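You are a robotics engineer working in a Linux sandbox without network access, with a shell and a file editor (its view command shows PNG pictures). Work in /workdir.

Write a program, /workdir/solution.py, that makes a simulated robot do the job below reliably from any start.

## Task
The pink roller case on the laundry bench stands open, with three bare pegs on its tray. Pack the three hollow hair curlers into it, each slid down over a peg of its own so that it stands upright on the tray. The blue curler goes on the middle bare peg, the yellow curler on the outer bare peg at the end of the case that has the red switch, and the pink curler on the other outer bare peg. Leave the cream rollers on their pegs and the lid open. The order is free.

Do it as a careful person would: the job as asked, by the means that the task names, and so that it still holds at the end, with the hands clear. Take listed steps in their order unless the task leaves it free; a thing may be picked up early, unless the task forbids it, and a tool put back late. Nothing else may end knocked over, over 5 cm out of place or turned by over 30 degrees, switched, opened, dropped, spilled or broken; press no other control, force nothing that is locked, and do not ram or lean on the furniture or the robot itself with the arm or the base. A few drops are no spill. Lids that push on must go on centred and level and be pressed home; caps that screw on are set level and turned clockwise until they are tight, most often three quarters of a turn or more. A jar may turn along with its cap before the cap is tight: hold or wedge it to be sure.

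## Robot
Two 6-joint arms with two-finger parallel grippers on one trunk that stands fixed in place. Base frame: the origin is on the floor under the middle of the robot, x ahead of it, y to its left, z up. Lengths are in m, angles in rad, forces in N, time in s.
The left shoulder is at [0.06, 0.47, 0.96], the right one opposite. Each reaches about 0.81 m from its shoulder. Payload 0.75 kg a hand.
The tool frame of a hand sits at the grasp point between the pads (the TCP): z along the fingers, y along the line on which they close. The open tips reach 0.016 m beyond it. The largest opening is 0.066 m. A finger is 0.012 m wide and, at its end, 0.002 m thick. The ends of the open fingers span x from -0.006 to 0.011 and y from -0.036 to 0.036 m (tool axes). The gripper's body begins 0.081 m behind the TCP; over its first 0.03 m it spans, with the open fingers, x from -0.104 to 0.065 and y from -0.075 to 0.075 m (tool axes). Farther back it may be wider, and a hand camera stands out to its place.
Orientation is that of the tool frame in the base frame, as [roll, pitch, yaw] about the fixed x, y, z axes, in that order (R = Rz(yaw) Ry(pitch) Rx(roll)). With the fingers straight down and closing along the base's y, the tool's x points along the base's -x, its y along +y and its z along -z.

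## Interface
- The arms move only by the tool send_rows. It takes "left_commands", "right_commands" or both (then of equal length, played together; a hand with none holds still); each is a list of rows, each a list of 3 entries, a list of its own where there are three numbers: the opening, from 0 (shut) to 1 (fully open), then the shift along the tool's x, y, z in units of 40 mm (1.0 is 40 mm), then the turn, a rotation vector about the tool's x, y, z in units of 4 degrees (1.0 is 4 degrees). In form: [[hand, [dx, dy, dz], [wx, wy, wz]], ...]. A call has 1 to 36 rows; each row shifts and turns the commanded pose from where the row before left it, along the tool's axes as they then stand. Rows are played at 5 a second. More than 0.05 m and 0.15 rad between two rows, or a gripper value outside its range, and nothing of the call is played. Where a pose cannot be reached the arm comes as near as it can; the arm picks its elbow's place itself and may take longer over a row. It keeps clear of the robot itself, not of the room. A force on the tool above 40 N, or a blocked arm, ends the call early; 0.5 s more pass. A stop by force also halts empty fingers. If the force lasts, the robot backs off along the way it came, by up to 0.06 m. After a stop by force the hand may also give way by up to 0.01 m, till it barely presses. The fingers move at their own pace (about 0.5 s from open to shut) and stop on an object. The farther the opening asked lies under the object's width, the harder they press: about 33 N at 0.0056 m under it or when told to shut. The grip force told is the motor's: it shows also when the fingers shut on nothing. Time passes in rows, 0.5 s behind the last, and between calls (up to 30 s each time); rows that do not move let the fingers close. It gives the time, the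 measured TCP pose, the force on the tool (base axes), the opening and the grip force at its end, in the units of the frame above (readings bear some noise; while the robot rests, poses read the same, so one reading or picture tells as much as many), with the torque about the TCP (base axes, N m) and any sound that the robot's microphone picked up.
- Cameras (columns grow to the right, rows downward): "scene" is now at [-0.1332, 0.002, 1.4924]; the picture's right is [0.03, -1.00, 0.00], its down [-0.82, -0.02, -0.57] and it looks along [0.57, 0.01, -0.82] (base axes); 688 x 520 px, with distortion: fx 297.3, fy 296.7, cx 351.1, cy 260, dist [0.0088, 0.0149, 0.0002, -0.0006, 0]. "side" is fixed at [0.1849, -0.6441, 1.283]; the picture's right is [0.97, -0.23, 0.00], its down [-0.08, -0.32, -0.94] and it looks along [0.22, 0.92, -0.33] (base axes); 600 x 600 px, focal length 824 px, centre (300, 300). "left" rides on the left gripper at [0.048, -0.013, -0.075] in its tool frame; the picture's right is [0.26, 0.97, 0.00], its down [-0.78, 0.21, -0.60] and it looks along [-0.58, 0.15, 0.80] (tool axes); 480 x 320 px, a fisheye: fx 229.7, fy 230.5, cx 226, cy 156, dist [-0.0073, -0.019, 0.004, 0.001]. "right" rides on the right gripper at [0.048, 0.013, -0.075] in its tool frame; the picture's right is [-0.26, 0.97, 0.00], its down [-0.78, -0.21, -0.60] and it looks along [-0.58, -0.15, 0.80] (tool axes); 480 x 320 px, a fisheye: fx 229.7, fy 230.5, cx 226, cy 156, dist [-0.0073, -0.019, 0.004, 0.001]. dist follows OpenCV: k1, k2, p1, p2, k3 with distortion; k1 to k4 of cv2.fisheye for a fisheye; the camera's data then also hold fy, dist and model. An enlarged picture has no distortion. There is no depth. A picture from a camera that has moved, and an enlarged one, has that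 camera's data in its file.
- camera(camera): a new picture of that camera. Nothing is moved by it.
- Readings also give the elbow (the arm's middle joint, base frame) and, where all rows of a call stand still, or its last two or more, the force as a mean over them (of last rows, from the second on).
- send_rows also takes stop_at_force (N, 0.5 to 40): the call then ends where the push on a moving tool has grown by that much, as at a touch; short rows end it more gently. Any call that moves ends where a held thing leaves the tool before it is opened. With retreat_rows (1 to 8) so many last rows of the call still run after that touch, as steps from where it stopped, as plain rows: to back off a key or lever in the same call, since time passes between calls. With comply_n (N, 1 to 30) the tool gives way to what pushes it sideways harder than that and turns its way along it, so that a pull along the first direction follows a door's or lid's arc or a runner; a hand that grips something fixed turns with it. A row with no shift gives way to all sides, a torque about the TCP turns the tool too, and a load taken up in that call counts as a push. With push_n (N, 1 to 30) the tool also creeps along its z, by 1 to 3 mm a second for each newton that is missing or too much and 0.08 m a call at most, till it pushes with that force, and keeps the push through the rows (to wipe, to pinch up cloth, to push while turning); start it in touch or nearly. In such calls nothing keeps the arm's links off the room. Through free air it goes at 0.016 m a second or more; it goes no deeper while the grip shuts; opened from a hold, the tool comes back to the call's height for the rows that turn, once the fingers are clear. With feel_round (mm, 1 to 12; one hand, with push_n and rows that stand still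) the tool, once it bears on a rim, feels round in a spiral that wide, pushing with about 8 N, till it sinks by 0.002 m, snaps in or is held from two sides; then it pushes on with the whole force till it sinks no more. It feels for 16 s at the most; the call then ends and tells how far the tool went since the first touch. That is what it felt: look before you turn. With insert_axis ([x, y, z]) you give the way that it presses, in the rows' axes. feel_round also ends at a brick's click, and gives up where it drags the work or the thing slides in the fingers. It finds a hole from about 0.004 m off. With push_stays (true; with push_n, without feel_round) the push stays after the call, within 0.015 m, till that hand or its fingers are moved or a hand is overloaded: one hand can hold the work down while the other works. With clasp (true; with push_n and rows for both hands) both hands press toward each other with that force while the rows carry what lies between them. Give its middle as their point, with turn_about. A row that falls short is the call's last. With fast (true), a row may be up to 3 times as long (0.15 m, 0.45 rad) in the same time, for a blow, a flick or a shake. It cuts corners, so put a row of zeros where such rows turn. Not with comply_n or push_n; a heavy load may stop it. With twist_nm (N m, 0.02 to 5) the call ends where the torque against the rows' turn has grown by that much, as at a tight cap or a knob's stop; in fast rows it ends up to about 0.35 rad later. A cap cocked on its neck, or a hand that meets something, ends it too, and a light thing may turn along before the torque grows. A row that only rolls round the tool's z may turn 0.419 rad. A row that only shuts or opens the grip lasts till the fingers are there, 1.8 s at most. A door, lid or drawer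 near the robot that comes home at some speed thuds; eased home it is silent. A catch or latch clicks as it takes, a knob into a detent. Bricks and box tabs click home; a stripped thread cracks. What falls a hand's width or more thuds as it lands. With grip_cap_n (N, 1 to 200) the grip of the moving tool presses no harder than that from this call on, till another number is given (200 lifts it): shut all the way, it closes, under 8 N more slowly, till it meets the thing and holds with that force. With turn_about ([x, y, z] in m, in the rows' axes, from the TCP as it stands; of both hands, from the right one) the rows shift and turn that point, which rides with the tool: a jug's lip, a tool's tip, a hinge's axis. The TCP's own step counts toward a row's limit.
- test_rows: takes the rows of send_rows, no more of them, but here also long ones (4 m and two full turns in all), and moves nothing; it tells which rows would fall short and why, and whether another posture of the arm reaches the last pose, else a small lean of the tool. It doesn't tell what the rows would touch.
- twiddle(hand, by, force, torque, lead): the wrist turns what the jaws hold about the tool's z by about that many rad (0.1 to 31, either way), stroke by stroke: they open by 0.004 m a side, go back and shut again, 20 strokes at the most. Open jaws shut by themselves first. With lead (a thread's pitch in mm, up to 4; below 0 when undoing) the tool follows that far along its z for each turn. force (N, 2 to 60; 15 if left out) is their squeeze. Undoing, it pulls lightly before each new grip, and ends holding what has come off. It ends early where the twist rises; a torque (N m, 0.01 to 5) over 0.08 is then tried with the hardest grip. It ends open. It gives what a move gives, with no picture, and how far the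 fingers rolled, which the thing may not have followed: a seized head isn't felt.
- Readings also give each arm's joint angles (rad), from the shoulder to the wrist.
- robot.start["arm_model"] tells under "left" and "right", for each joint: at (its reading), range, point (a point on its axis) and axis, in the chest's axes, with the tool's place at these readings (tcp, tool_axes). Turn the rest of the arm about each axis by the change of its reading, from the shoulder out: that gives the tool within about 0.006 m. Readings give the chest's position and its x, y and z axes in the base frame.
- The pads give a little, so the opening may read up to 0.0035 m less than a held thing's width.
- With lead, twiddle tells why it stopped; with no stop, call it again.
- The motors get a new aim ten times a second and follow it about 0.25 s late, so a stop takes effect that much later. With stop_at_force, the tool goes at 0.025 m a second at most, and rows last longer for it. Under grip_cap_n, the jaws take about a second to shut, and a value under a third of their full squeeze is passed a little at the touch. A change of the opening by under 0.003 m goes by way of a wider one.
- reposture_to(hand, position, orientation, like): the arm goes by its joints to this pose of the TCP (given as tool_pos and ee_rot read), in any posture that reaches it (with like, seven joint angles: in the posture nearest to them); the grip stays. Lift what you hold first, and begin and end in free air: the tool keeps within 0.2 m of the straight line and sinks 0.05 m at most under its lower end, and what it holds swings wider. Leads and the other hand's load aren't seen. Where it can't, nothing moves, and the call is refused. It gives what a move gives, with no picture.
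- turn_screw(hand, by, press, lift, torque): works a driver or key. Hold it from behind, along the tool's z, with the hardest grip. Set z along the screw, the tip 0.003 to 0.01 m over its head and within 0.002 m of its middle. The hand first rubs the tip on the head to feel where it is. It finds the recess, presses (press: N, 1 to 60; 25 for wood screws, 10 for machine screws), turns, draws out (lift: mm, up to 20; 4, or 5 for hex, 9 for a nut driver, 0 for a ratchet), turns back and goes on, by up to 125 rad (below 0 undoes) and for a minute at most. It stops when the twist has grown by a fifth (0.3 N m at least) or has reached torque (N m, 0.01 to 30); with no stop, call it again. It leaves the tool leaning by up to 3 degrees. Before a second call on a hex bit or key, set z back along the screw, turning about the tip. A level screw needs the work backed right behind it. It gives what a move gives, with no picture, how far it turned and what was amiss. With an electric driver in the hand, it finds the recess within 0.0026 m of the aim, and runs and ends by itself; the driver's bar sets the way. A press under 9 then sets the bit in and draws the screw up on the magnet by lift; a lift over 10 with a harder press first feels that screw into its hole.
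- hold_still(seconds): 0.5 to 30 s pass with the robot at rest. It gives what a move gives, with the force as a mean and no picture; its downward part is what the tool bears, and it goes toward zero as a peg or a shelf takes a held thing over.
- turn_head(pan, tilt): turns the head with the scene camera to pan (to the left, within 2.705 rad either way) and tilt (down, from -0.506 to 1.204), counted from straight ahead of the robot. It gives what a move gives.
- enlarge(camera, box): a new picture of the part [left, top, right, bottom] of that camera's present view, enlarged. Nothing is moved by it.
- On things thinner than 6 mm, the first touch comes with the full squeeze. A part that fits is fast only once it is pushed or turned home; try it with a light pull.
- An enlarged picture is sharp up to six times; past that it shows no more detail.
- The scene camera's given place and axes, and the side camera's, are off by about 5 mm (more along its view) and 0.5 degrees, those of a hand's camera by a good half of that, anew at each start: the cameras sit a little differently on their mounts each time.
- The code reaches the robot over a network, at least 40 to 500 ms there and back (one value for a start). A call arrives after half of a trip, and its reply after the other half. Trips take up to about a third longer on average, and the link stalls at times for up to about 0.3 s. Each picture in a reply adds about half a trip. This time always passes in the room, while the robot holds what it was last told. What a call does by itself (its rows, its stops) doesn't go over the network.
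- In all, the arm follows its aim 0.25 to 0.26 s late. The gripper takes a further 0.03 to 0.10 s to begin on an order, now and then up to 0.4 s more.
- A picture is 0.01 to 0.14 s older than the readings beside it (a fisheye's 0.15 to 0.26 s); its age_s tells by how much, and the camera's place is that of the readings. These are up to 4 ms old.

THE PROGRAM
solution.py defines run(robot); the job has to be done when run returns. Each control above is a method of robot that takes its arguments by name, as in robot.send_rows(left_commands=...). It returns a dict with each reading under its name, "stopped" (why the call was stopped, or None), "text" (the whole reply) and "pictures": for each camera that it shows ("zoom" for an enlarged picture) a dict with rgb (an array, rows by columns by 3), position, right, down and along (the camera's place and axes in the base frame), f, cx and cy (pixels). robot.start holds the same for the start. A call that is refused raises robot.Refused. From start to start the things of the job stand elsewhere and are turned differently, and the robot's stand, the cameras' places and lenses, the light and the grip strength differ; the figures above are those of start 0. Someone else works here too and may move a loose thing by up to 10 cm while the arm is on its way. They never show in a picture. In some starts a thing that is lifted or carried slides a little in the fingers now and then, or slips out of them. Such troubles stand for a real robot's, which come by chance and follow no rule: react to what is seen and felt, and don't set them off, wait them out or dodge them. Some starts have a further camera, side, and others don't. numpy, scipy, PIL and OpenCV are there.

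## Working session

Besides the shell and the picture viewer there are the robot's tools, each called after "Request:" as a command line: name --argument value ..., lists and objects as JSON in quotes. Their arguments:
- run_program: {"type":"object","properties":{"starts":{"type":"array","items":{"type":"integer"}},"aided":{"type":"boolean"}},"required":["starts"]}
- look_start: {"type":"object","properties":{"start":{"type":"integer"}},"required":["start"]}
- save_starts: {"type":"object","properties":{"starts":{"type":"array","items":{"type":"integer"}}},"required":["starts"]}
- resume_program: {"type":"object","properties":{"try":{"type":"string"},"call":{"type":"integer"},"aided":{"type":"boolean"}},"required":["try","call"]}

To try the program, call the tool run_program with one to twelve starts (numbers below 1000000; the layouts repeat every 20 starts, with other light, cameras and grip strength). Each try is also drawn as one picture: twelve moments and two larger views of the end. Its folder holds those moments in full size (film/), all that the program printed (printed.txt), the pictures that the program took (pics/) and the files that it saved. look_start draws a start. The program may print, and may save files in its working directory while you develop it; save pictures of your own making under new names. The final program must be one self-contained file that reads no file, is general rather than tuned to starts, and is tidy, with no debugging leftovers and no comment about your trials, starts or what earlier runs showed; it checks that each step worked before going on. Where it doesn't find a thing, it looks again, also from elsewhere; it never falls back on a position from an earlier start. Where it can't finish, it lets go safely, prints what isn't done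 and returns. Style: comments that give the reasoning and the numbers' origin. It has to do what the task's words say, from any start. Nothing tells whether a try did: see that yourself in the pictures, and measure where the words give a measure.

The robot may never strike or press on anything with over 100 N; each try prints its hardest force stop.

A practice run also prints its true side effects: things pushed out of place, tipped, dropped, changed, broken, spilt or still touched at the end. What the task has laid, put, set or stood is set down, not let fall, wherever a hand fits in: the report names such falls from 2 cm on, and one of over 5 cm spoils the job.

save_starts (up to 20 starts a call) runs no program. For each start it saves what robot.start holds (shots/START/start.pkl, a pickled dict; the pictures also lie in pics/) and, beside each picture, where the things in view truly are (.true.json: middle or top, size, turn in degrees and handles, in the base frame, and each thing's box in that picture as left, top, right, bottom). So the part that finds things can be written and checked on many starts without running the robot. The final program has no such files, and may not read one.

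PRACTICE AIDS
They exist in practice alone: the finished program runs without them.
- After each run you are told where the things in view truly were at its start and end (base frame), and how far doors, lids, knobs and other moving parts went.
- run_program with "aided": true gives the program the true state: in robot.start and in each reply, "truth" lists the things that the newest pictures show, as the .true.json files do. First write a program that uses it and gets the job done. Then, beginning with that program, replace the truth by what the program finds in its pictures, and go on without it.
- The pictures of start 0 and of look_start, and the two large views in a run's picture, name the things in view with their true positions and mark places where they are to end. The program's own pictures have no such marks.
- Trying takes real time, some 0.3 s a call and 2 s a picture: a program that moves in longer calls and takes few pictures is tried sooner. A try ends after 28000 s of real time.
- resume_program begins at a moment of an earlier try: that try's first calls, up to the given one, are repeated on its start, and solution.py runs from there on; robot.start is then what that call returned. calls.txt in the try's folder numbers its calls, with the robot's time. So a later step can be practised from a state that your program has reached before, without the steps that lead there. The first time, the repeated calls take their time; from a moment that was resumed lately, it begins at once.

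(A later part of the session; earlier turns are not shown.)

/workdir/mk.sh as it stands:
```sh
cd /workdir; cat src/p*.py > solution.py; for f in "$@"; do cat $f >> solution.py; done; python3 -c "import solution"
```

```bash
cd /workdir && cat src/p6_*.py src/p7_*.py; cat inj_drop.py
```

```text
# ------------------------------------------------------------------ the scene

class Scene:
    """What is known of the case and the curlers, and the looking that finds it out."""

    def __init__(self, robot):
        self.robot = robot
        self.arms = [Arm(robot, side) for side in ("left", "right")]
        self.wide = None        # the head camera's latest whole picture
        self.case = None        # the case's pose in the base frame
        self.pegs = {}          # colour: foot of its peg
        self.fixtures = []      # what the hands keep off, besides the case and the curlers
        self.curlers = {}       # colour: pose, of those that were found and are not held
        self.former_spots = {}  # colour: where it was first seen standing

    def is_packed(self, colour):
        """A curler that stands on the tray within 11 mm of a peg's middle must be around it."""
        if colour not in self.curlers or colour not in self.pegs:
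            return False
        pose, goal = self.curlers[colour], standing_at(self.pegs[colour])
        return is_upright(pose) and np.linalg.norm(pose[:3, 3] - goal[:3, 3]) < 0.011

    def _enlarge(self, pixels):
        low = np.clip(np.min(pixels, axis=0), 0, self.wide.size - 20)
        high = np.clip(np.max(pixels, axis=0), low + 20, self.wide.size)
        box = [int(value) for value in (*low, *high)]
        return View(self.robot.enlarge(camera="scene", box=box)["pictures"]["zoom"])

    def _fit_case(self, view, guess):
        """Note where the case stands. Returns the camera's pose in its frame, or None."""
        to_camera = inverse(view.pose)
        outline = partial(case_outline, others=curler_solids(self.curlers, margin=0.002))
        fit = fit_outline(view, outline, to_camera @ guess,
                          spread_of(0.008, (0.01, 0.01, 0.03), to_camera[:3, :3]))
        if not is_good(fit, 100):
            return None
        found = view.pose @ fit.pose
        self.case = make_pose(found[:3, 3], axes_around(Z, found[:3, 0]))       # it stands level
        for arm in self.arms:
            arm.case = self.case
        return inverse(fit.pose)

    def _find_case(self):
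        """Look closely at each large pink patch, turning the head if need be."""
        self.curlers = {}
        for pan in (None, 0.0, 0.6, -0.6):
            if pan is not None:
                self.robot.turn_head(pan=pan, tilt=0.8)
            self.wide = View(self.robot.camera(camera="scene")["pictures"]["scene"])
            for patch in pink_patches(self.wide):
                half = self.wide.focal * (0.28, 0.21)   # twice the case's size, at arm's length
                view = self._enlarge([patch - half, patch + half])
                if any(self._fit_case(view, guess) is not None for guess in case_guesses(view)):
                    return
        raise Setback("the roller case was not found")

    def _head_view(self, margin):
        """The case enlarged with this much of the bench around it, and the camera's pose."""
        corners = list(itertools.product((CONSOLE.low[0] - margin, ROLLER_X + margin),
                                         (TRAY.low[1] - margin, TRAY.high[1] + margin),
                                         (BENCH_Z, BENCH_Z + CURLER_LENGTH)))
        view = self._enlarge(self.wide.project(apply(inverse(self.wide.pose) @ self.case, corners)))
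        camera = self._fit_case(view, self.case)
        if camera is None:
            self.case = None
            raise Setback("the roller case is no longer where it was")
        return view, camera

    def _views(self):
        """Pictures with their cameras' poses: from the head, wider from there, from the hands."""
        for margin in (0.11, 0.25):
            yield self._head_view(margin)
        for arm in self.arms:
            shoulder = apply(inverse(self.case), arm.shoulder)
            for y in (np.sign(shoulder[1]) * TRAY.high[1], 0.0):
                aim = np.array([-0.02, y, 0.0])
                ahead = unit((aim - shoulder) * (1, 1, 0))
                # The camera looks 36 degrees ahead of the fingers, past their tips at the aim.
                tool = make_pose(aim - 0.16 * ahead + 0.15 * Z,
                                 axes_around(0.35 * ahead - Z, -ahead))
                if posture_cost(arm, [tool]) < np.inf:
                    arm.travel(arm.swing, arm.reading_for(tool))
                    view = arm.look()
                    if self.locate(arm, view):
                        yield view, arm.pose @ arm.mount
            arm.park()

    def _assign_pegs(self, side):
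        """Yellow goes to the end with the switch, pink to the other end, blue between them."""
        outer = side * max(PEG_YS) * Y
        self.pegs = {"blue": np.zeros(3), "yellow": outer, "pink": -outer}
        switch = np.array([SWITCH_X, side * SWITCH_Y, SWITCH_Z])
        self.fixtures = [Box(switch - SWITCH_ROOM, switch + SWITCH_ROOM, 0.004), LEFT_CLUTTER]

    def locate(self, arm, view):
        """Correct the hand's place by the case in its picture. True if enough of that showed."""
        outline = partial(landmark_outline, curlers=self.curlers,
                          packed=[colour for colour in self.curlers if self.is_packed(colour)])
        return arm.sight(view, outline, np.eye(4), np.zeros((6, 6)), least=50) is not None

    def park_arms(self):
        for arm in self.arms:
            arm.park()

    def survey(self):
        """Find the case and the curlers afresh, looking from more places while there is doubt."""
        self.park_arms()
        if self.case is None:
            self._find_case()
        fits = dict.fromkeys(CURLER_TINTS)
        for view, camera in self._views():
            if not self.pegs and (side := switch_side(view, camera)):
                self._assign_pegs(side)
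            for colour, best in fits.items():
                if not is_sure(best):
                    others = [curler_solid(fit.pose) for fit in fits.values() if is_sure(fit)]
                    fit = find_curler(view, camera, colour, others)
                    if fit and (not best or is_sure(fit) or fit.matched > best.matched):
                        fits[colour] = fit
            self.curlers = {colour: fit.pose for colour, fit in fits.items() if fit}
            if self.pegs and all(map(is_sure, fits.values())):
                break
        self.park_arms()
        if not self.pegs:
            raise Setback("the red switch was not found")
        for colour, pose in self.curlers.items():
            if is_upright(pose):
                self.former_spots.setdefault(colour, pose[:3, 3] - CURLER_LENGTH / 2 * Z)


# -------------------------------------------------------------------- the job

HOVER = PEG_HEIGHT + 0.009      # height of a curler's lower end while it is lined up over a peg
ROUNDS = 12                     # three are needed when nothing goes wrong

Offset = namedtuple("Offset", "aside height case_seen")     # of a curler's lower end from its spot


class Transfer:
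    """One hand takes one curler and stands it on a spot."""

    def __init__(self, scene, plan):
        self.scene, self.arm, self.colour, self.spot = scene, plan.arm, plan.colour, plan.spot
        self.grip = plan.grip           # the curler in the tool's frame: as meant, later as seen
        self.grasp_pose = plan.tool     # the tool where it takes the curler

    def run(self):
        try:
            self.reach()
            self.grasp()
            self.carry()
            self.thread()
            self.set_down()
        except (Setback, Blocked):
            if self.arm.holding:
                self.put_back()
            raise
        finally:
            self.let_go()

    @property
    def obstacles(self):
        return self.scene.fixtures + curler_solids(self.scene.curlers, self.colour)

    def outline_at(self, pose):
        others = curler_solids(self.scene.curlers, self.colour, 0.002)
        return partial(curler_outline, colour=self.colour, pose=pose, others=others)

    def look_at_origin(self):
        """Find the hand's place by the case, and the curler's by the hand."""
        view, expected = self.arm.look(), self.grasp_pose @ self.grip
        self.scene.locate(self.arm, view)
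        spread = (spread_of((0.005, 0.005, 0.001), 0.005) if is_upright(expected)
                  else spread_of(0.004, 0.08))
        found = self.arm.sight(view, self.outline_at(expected), expected, spread, least=30)
        if found is None:
            raise Setback(f"the {self.colour} curler is not where it was")
        self.scene.curlers[self.colour], self.grasp_pose = found, found @ inverse(self.grip)
        return view

    def check_way_in(self, view):
        """Someone may have moved this curler or another, so that the fingers no longer fit in."""
        scene, camera = self.scene, self.arm.pose @ self.arm.mount
        for colour in scene.curlers:
            if colour != self.colour and not scene.is_packed(colour):
                others = curler_solids(scene.curlers, colour)
                fit = find_curler(view, camera, colour, others, [STANDING])
                if is_sure(fit):
                    scene.curlers[colour] = fit.pose
        if clearance(way_in(self.grasp_pose), hand_points(NARROW_OPENING), self.obstacles) <= 0:
            raise Setback(f"there is no longer room around the {self.colour} curler")

    def reach(self):
        """Bring the open fingers around the curler, looking three times on the way."""
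        arm = self.arm
        arm.asked_opening = FULL_OPENING
        arm.travel(arm.swing, arm.reading_for(before_lid(backed_off(self.grasp_pose, FAR))))
        for distance in (FAR, NEAR):
            arm.move(backed_off(self.grasp_pose, distance))
            self.check_way_in(self.look_at_origin())
        arm.open_to(NARROW_OPENING)
        for allowed in (0.0025, 0.003, 0.004, 0.005):   # the pads reach 6 mm to either side
            arm.settle(self.grasp_pose)
            self.look_at_origin()
            if np.linalg.norm(self.grasp_pose[:3, 3] - arm.pose[:3, 3]) < allowed:
                return
        raise Setback(f"the fingers do not get around the {self.colour} curler")

    def grasp(self):
        self.grip = inverse(self.arm.pose) @ self.scene.curlers.pop(self.colour)
        self.grip[1, 3] = 0             # the fingers centre it
        self.arm.open_to(0.0)
        self.look_at_held()

    def look_at_held(self):
        """Find how the curler sits in the fingers, and the hand's place by the case."""
        arm = self.arm
        if not arm.holding:
            raise Setback(f"the {self.colour} curler is not in the fingers")
        view, to_camera = arm.look(), inverse(arm.mount)
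        outline, guess = self.outline_at(arm.pose @ self.grip), to_camera @ self.grip
        # Between flat pads it can slide along them and swing about the line through them.
        # A free fit wanders with the picture's grain, so it counts only where it clearly wins.
        about = in_axes(to_camera[:3, :3]) @ lever(self.grip[:3, 3] - PAD_MIDDLE)
        slide = about @ spread_of((0.005, 0.0015, 0.005), (0.03, 0.12, 0.03)) @ about.T
        still = refine(view, outline, guess, guess, slide / 50, (2, 2, 1.5, 1.5))
        slid = fit_outline(view, outline, guess, slide, tries=24)
        fit = slid if slid.matched > 1.1 * still.matched else still
        if not is_good(fit, 25):
            raise Setback(f"the {self.colour} curler is not seen in the fingers")
        self.grip = arm.mount @ fit.pose
        view.hide(curler_points(fit.pose))
        case_seen = self.scene.locate(arm, view)
        foot = apply(arm.pose @ self.grip, -CURLER_LENGTH / 2 * Z) - self.spot
        return Offset(np.linalg.norm(foot[:2]), foot[2], case_seen)

    def at_height(self, tool, height):
        """The tool raised or lowered till the curler's lowest point is at this height."""
        return shifted(tool, (height - curler_points(tool @ self.grip)[:, 2].min()) * Z)

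    def haul(self, tool):
        """Lift the curler and take it to above a pose of the tool, no higher than it takes."""
        arm = self.arm
        points = np.vstack([hand_points(2 * CURLER_RADIUS), curler_points(self.grip)])

        def lowest_path(goal):
            paths = [arm.swing(arm.reading_for(self.at_height(goal, height)),
                               via=self.at_height(arm.pose, height))
                     for height in np.arange(PEG_HEIGHT + AMPLE_ROOM + 0.002, 0.13, 0.005)]
            rooms = [clearance([arm.pose_for(arm.reading_at(row)) for row in path[-SWING_POINTS:]],
                               points, self.obstacles) for path in paths]
            if max(rooms) < LEAST_ROOM:
                raise Setback(f"there is no free way for the {self.colour} curler")
            return paths[np.argmax(np.minimum(rooms, AMPLE_ROOM))]

        arm.travel(lowest_path, tool, STEADY)

    def carry(self):
        stance = best_stance(self.arm, standing_at(self.spot), self.grip, self.obstacles)
        if stance.tool is None:
            raise Setback(f"the {self.colour} curler sits too crookedly in the fingers")
        self.haul(stance.tool)
        self.look_at_held()

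    def tool_over_spot(self, height):
        """The tool, turned no more than it takes, with the curler upright over the spot."""
        pose = self.arm.pose
        axis = (pose @ self.grip)[:3, 2]
        axes = turn(unit(np.cross(axis, Z)) * angle_between(axis, Z)) @ pose[:3, :3]
        middle = self.spot + (height + CURLER_LENGTH / 2) * Z
        tool = make_pose(middle - axes @ self.grip[:3, 3], axes)
        room = clearance([tool], hand_points(NARROW_OPENING), self.obstacles)
        if room <= 0 or posture_cost(self.arm, [tool]) == np.inf:
            raise Setback(f"the {self.colour} curler has slid too far in the fingers")
        return tool

    def thread(self):
        """Line the curler up over the peg, within less than half its play, and slide it half on."""
        for _ in range(8):
            self.arm.settle(self.tool_over_spot(HOVER), GENTLE)
            offset = self.look_at_held()
            if offset.case_seen and offset.aside < 0.0025:
                self.arm.move(self.tool_over_spot(PEG_HEIGHT / 2), GENTLE)
                offset = self.look_at_held()
                if offset.aside < CURLER_BORE and offset.height < PEG_HEIGHT - 0.005:
                    return
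                # Its rim has met the peg's top. Lift it off before lining it up again.
                self.arm.move(self.at_height(self.arm.pose, HOVER), GENTLE)
        raise Setback(f"the {self.colour} curler does not go onto the peg")

    def set_down(self):
        """Lower it onto the tray. The soft joints take up the millimetres by which that is off."""
        for allowed in (0.002, 0.003, 0.004, 0.006):
            self.arm.move(self.tool_over_spot(0.0005), GENTLE)
            if self.look_at_held().height < allowed:
                return
        raise Setback(f"the {self.colour} curler does not go down")

    def put_back(self):
        """Return the curler to where it was taken from, rather than let go of it in the air."""
        sunk = max(-gap_under(self.grasp_pose @ self.grip), 0)      # by sliding in the fingers
        self.haul(self.grasp_pose)
        self.arm.travel(self.arm.line, shifted(self.grasp_pose, sunk * Z), GENTLE)

    def let_go(self):
        arm = self.arm
        arm.open_to(NARROW_OPENING)
        arm.travel(arm.line, backed_off(arm.pose, max(FAR - arm.pose[2, 3], NEAR / 3)), STEADY)
        arm.travel(arm.line, before_lid(arm.pose))


def pack(scene):
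    """Work in rounds until a fresh look shows nothing more that can be done."""
    failures, finished = Counter(), set()
    for rounds_left in range(ROUNDS, -1, -1):
        plan = None
        try:
            scene.survey()
            # A transfer that broke off is done over, even if the curler has come down on its peg.
            waiting = [colour for colour in scene.curlers
                       if not (colour in finished and scene.is_packed(colour))]
            plan = choose_transfer(scene, waiting, failures) if rounds_left else None
            if plan is None:
                return
            finished.discard(plan.colour)
            Transfer(scene, plan).run()
            finished.add(plan.colour)
        except Setback as setback:
            print(f"Looking again: {setback}.")
            if plan:
                failures[plan.colour, plan.arm.side, plan.hold] += 1


def run(robot):
    scene = Scene(robot)
    try:
        pack(scene)
    except (Blocked, robot.Refused) as reason:
        print(f"Cannot go on: {reason}.")
    for colour in CURLER_TINTS:
        if scene.is_packed(colour):
            print(f"The {colour} curler stands on its peg.")
        else:
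            state = "is not on its peg" if colour in scene.curlers else "is not seen on its peg"
            print(f"Not done: the {colour} curler {state}.")


# ---- development fault: lets each curler go once, somewhere along its way
_haul, _send = Transfer.haul, Arm._send
_state = dict(done=set(), armed=False, rng=None)
def haul(self, tool):
    if _state['rng'] is None:
        _state['rng'] = np.random.default_rng(int(np.asarray(self.arm.robot.start['pictures']['scene']['rgb'], np.int64).sum()))
    if self.colour not in _state['done']:
        _state['done'].add(self.colour); _state['armed'] = True
    return _haul(self, tool)
def send(self, rows):
    if not _state['armed']:
        return _send(self, rows)
    _state['armed'] = False
    n = int(_state['rng'].integers(2, len(rows) - 2))
    _send(self, rows[:n]); print('DROP after', n, 'of', len(rows), np.round(self.pose[:3, 3], 3))
    self.open_to(0.037); self.open_to(0.0)
    return 'the held thing left the tool'
Transfer.haul, Arm._send = haul, send
```

Request:
run_program --starts '[115,116]' --aided true

```text
start 115: the program ran to its end; ended at 293 s after 144 calls; force stops 0; side effects: none; picture: runs/012_start115/film.png
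truly, at the start (base frame, m): hair curler middle [0.362, 0.065, 0.891], turned 158.0 degrees; front left roller peg top [0.474, 0.16, 0.9], turned -90.0 degrees; hair curler middle [0.432, -0.071, 0.891], turned -124.0 degrees; front middle roller peg top [0.474, 0.09, 0.9], turned -90.0 degrees; hair curler middle [0.357, -0.02, 0.891], turned 76.0 degrees; front right roller peg top [0.474, 0.02, 0.9], turned -90.0 degrees; ultrasonic cleaning tablet middle [0.332, 0.185, 0.864], turned 180.0 degrees; roller set switch middle [0.414, 0.045, 0.894], turned to -0.0 degrees (shut 0.0, open 20.0); ultrasonic cleaning tablet middle [0.34, 0.225, 0.864], turned 180.0 degrees; ultrasonic cleaning tablet middle [0.328, 0.27, 0.864], turned 180.0 degrees; heated roller set middle [0.494, 0.09, 0.917], turned -90.0 degrees; heated roller middle [0.546, 0.09, 0.929], turned -90.0 degrees; heated roller middle [0.546, 0.16, 0.929], turned -90.0 degrees; heated roller middle [0.546, 0.02, 0.929], turned -90.0 degrees; roller set lid middle [0.618, 0.09, 1.077], turned to 115.0 degrees (shut 0.0, open 115.0); ultrasonic cleaner start button middle [0.51, 0.344, 0.923], slid to -0.0 (shut 0.0, open 0.003)
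truly, at the end (base frame, m): hair curler middle [0.475, 0.157, 0.931], turned 143.0 degrees; front left roller peg top [0.474, 0.16, 0.9], turned -90.0 degrees; hair curler middle [0.474, 0.089, 0.931], turned -136.0 degrees; front middle roller peg top [0.474, 0.09, 0.9], turned -90.0 degrees; hair curler middle [0.476, 0.02, 0.931], turned -57.0 degrees; front right roller peg top [0.474, 0.02, 0.9], turned -90.0 degrees; ultrasonic cleaner lid middle [0.45, 0.428, 0.97], turned to -0.0 degrees (shut 0.0, open 105.0); ultrasonic cleaner middle [0.45, 0.415, 0.912], turned 0.0 degrees; ultrasonic cleaner start button middle [0.51, 0.344, 0.923], slid to -0.0 (shut 0.0, open 0.003); ultrasonic cleaning tablet middle [0.328, 0.27, 0.864], turned 180.0 degrees; ultrasonic cleaning tablet middle [0.34, 0.225, 0.864], turned 180.0 degrees; ultrasonic cleaning tablet middle [0.332, 0.185, 0.864], turned 180.0 degrees; ultrasonic cleaner plug middle [0.41, 0.687, 1.0], turned 0.0 degrees; heated roller middle [0.546, 0.16, 0.929], turned -90.0 degrees; ultrasonic cleaner cord middle [0.418, 0.615, 0.885]; heated roller middle [0.546, 0.09, 0.929], turned -90.0 degrees
truly, parts that move: roller set switch turns from 0 (shut) to 20 (open) degrees: -0 at the start, -0 to -0 on the way, -0 at the end; roller set lid turns from 0 (shut) to 115 (open) degrees: 115 at the start, 115 to 115 on the way, 115 at the end; ultrasonic cleaner start button slides from 0 (shut) to 3 (open) mm: -0 at the start, -0 to -0 on the way, -0 at the end; ultrasonic cleaner lid turns from 0 (shut) to 105 (open) degrees: -0 at the start, -0 to -0 on the way, -0 at the end; peg drawer slides from 0 (shut) to 320 (open) mm: 0 at the start, 0 to 0 on the way, 0 at the end
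DROP after 6 of 21 [-0.043 -0.163  0.091]
Looking again: the blue curler is not in the fingers.
DROP after 10 of 18 [-0.07  -0.085  0.107]
Looking again: the yellow curler is not in the fingers.
DROP after 3 of 20 [-0.115 -0.024  0.048]
Looking again: the pink curler is not in the fingers.
The blue curler stands on its peg.
The yellow curler stands on its peg.
The pink curler stands on its peg.

start 116: the program ran to its end; ended at 263 s after 137 calls; force stops 0; side effects: none; picture: runs/012_start116/film.png
truly, at the start (base frame, m): hair curler middle [0.354, -0.004, 0.891], turned 45.0 degrees; front left roller peg top [0.474, 0.11, 0.9], turned -90.0 degrees; hair curler middle [0.435, -0.13, 0.891], turned 71.0 degrees; front middle roller peg top [0.474, 0.04, 0.9], turned -90.0 degrees; hair curler middle [0.345, -0.121, 0.891], turned 40.0 degrees; front right roller peg top [0.474, -0.03, 0.9], turned -90.0 degrees; roller set switch middle [0.414, -0.005, 0.894], turned to -0.0 degrees (shut 0.0, open 20.0); ultrasonic cleaning tablet middle [0.332, 0.135, 0.864], turned 180.0 degrees; ultrasonic cleaning tablet middle [0.34, 0.175, 0.864], turned 180.0 degrees; ultrasonic cleaning tablet middle [0.328, 0.22, 0.864], turned 180.0 degrees; heated roller middle [0.546, -0.03, 0.929], turned -90.0 degrees; heated roller middle [0.546, 0.11, 0.929], turned -90.0 degrees; heated roller middle [0.546, 0.04, 0.929], turned -90.0 degrees; heated roller set middle [0.494, 0.04, 0.917], turned -90.0 degrees; ultrasonic cleaner lid middle [0.45, 0.378, 0.97], turned to -0.0 degrees (shut 0.0, open 105.0); ultrasonic cleaner start button middle [0.51, 0.294, 0.923], slid to -0.0 (shut 0.0, open 0.003)
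truly, at the end (base frame, m): hair curler middle [0.474, 0.107, 0.931], turned 21.0 degrees; front left roller peg top [0.474, 0.11, 0.9], turned -90.0 degrees; hair curler middle [0.473, 0.04, 0.931], turned -39.0 degrees; front middle roller peg top [0.474, 0.04, 0.9], turned -90.0 degrees; hair curler middle [0.474, -0.029, 0.931], turned 39.0 degrees; front right roller peg top [0.474, -0.03, 0.9], turned -90.0 degrees; ultrasonic cleaner lid middle [0.45, 0.378, 0.97], turned to -0.0 degrees (shut 0.0, open 105.0); ultrasonic cleaner middle [0.45, 0.365, 0.912], turned 0.0 degrees; ultrasonic cleaner start button middle [0.51, 0.294, 0.923], slid to -0.0 (shut 0.0, open 0.003); ultrasonic cleaning tablet middle [0.328, 0.22, 0.864], turned 180.0 degrees; ultrasonic cleaner plug middle [0.41, 0.637, 1.0], turned 0.0 degrees; ultrasonic cleaning tablet middle [0.34, 0.175, 0.864], turned 180.0 degrees; ultrasonic cleaner cord middle [0.418, 0.565, 0.885]; ultrasonic cleaning tablet middle [0.332, 0.135, 0.864], turned 180.0 degrees; heated roller middle [0.546, 0.11, 0.929], turned -90.0 degrees; lens cloth middle [0.587, 0.581, 0.863], its own corners [[0.647, 0.624, 0.864], [0.548, 0.637, 0.864], [0.528, 0.54, 0.864], [0.627, 0.527, 0.863]], 100% lying open
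truly, parts that move: roller set switch turns from 0 (shut) to 20 (open) degrees: -0 at the start, -0 to -0 on the way, -0 at the end; ultrasonic cleaner lid turns from 0 (shut) to 105 (open) degrees: -0 at the start, -0 to -0 on the way, -0 at the end; ultrasonic cleaner start button slides from 0 (shut) to 3 (open) mm: -0 at the start, -0 to -0 on the way, -0 at the end; roller set lid turns from 0 (shut) to 115 (open) degrees: 115 at the start, 115 to 115 on the way, 115 at the end; peg drawer slides from 0 (shut) to 320 (open) mm: 0 at the start, 0 to 0 on the way, 0 at the end
DROP after 18 of 22 [-0.    -0.01   0.106]
Looking again: the blue curler is not in the fingers.
DROP after 5 of 21 [-0.13  -0.16   0.078]
Looking again: the yellow curler is not in the fingers.
DROP after 18 of 21 [0.    0.065 0.097]
Looking again: the pink curler is not in the fingers.
The blue curler stands on its peg.
The yellow curler stands on its peg.
The pink curler stands on its peg.
```

```bash
cd /workdir && sh mk.sh && wc -l solution.py && grep -n -i -E "truth|debug|open\(|imwrite|pickle|DROP|start [0-9]|trial" solution.py; tail -20 solution.py; cp solution.py v/solution_clean_1.py; md5sum solution.py
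```

```text
1366 solution.py
            Transfer(scene, plan).run()
            finished.add(plan.colour)
        except Setback as setback:
            print(f"Looking again: {setback}.")
            if plan:
                failures[plan.colour, plan.arm.side, plan.hold] += 1


def run(robot):
    scene = Scene(robot)
    try:
        pack(scene)
    except (Blocked, robot.Refused) as reason:
        print(f"Cannot go on: {reason}.")
    for colour in CURLER_TINTS:
        if scene.is_packed(colour):
            print(f"The {colour} curler stands on its peg.")
        else:
            state = "is not on its peg" if colour in scene.curlers else "is not seen on its peg"
            print(f"Not done: the {colour} curler {state}.")
db5a9fb2753a5640fdcb6d9fae4191e6  solution.py
```

View /workdir/runs/012_start115/film.png

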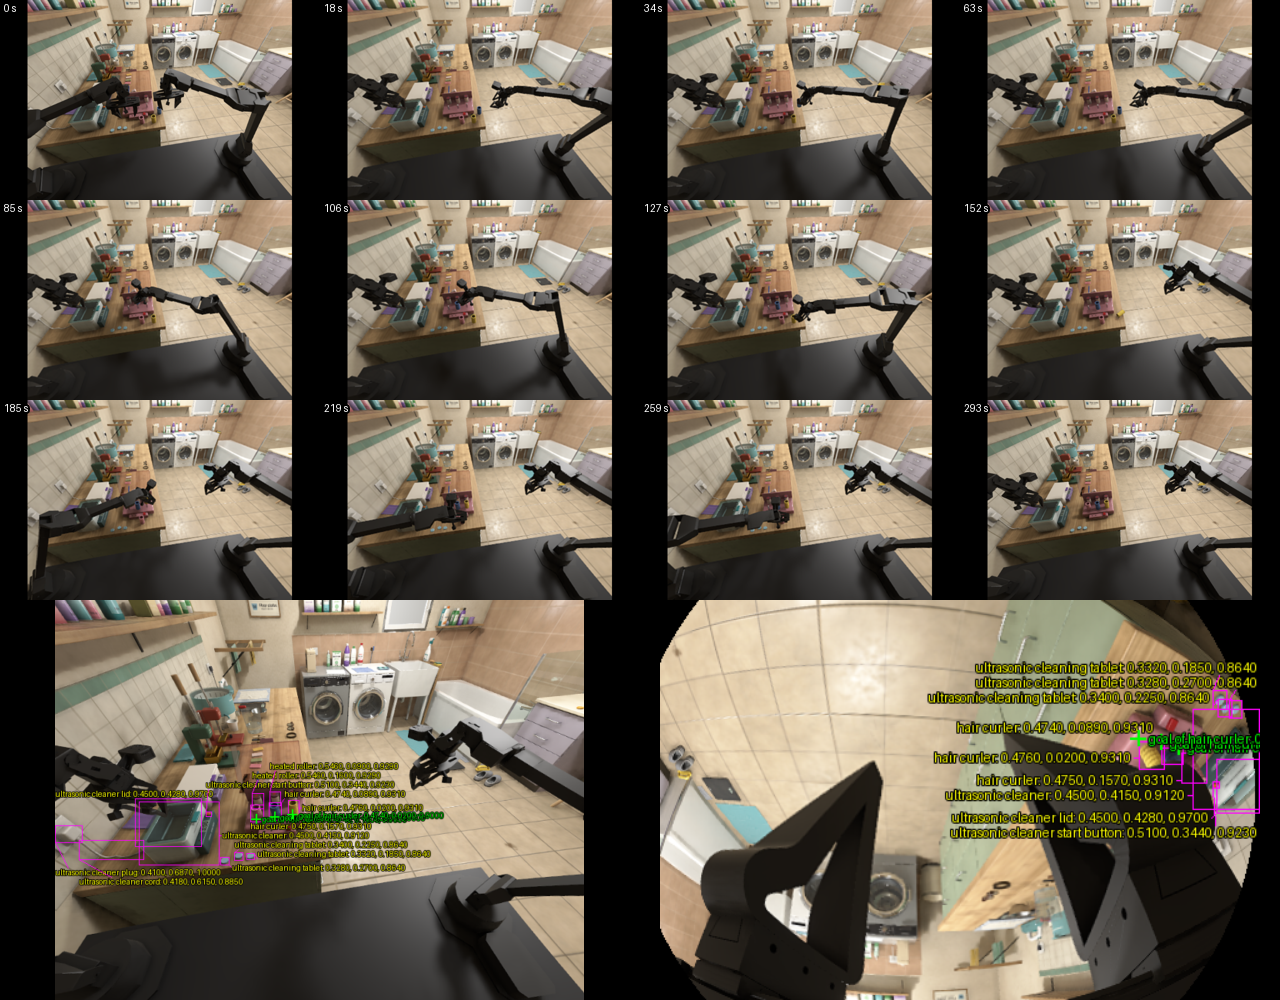

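```bash
cd /workdir && md5sum solution.py && wc -l solution.py
```

```text
db5a9fb2753a5640fdcb6d9fae4191e6  solution.py
1366 solution.py
```

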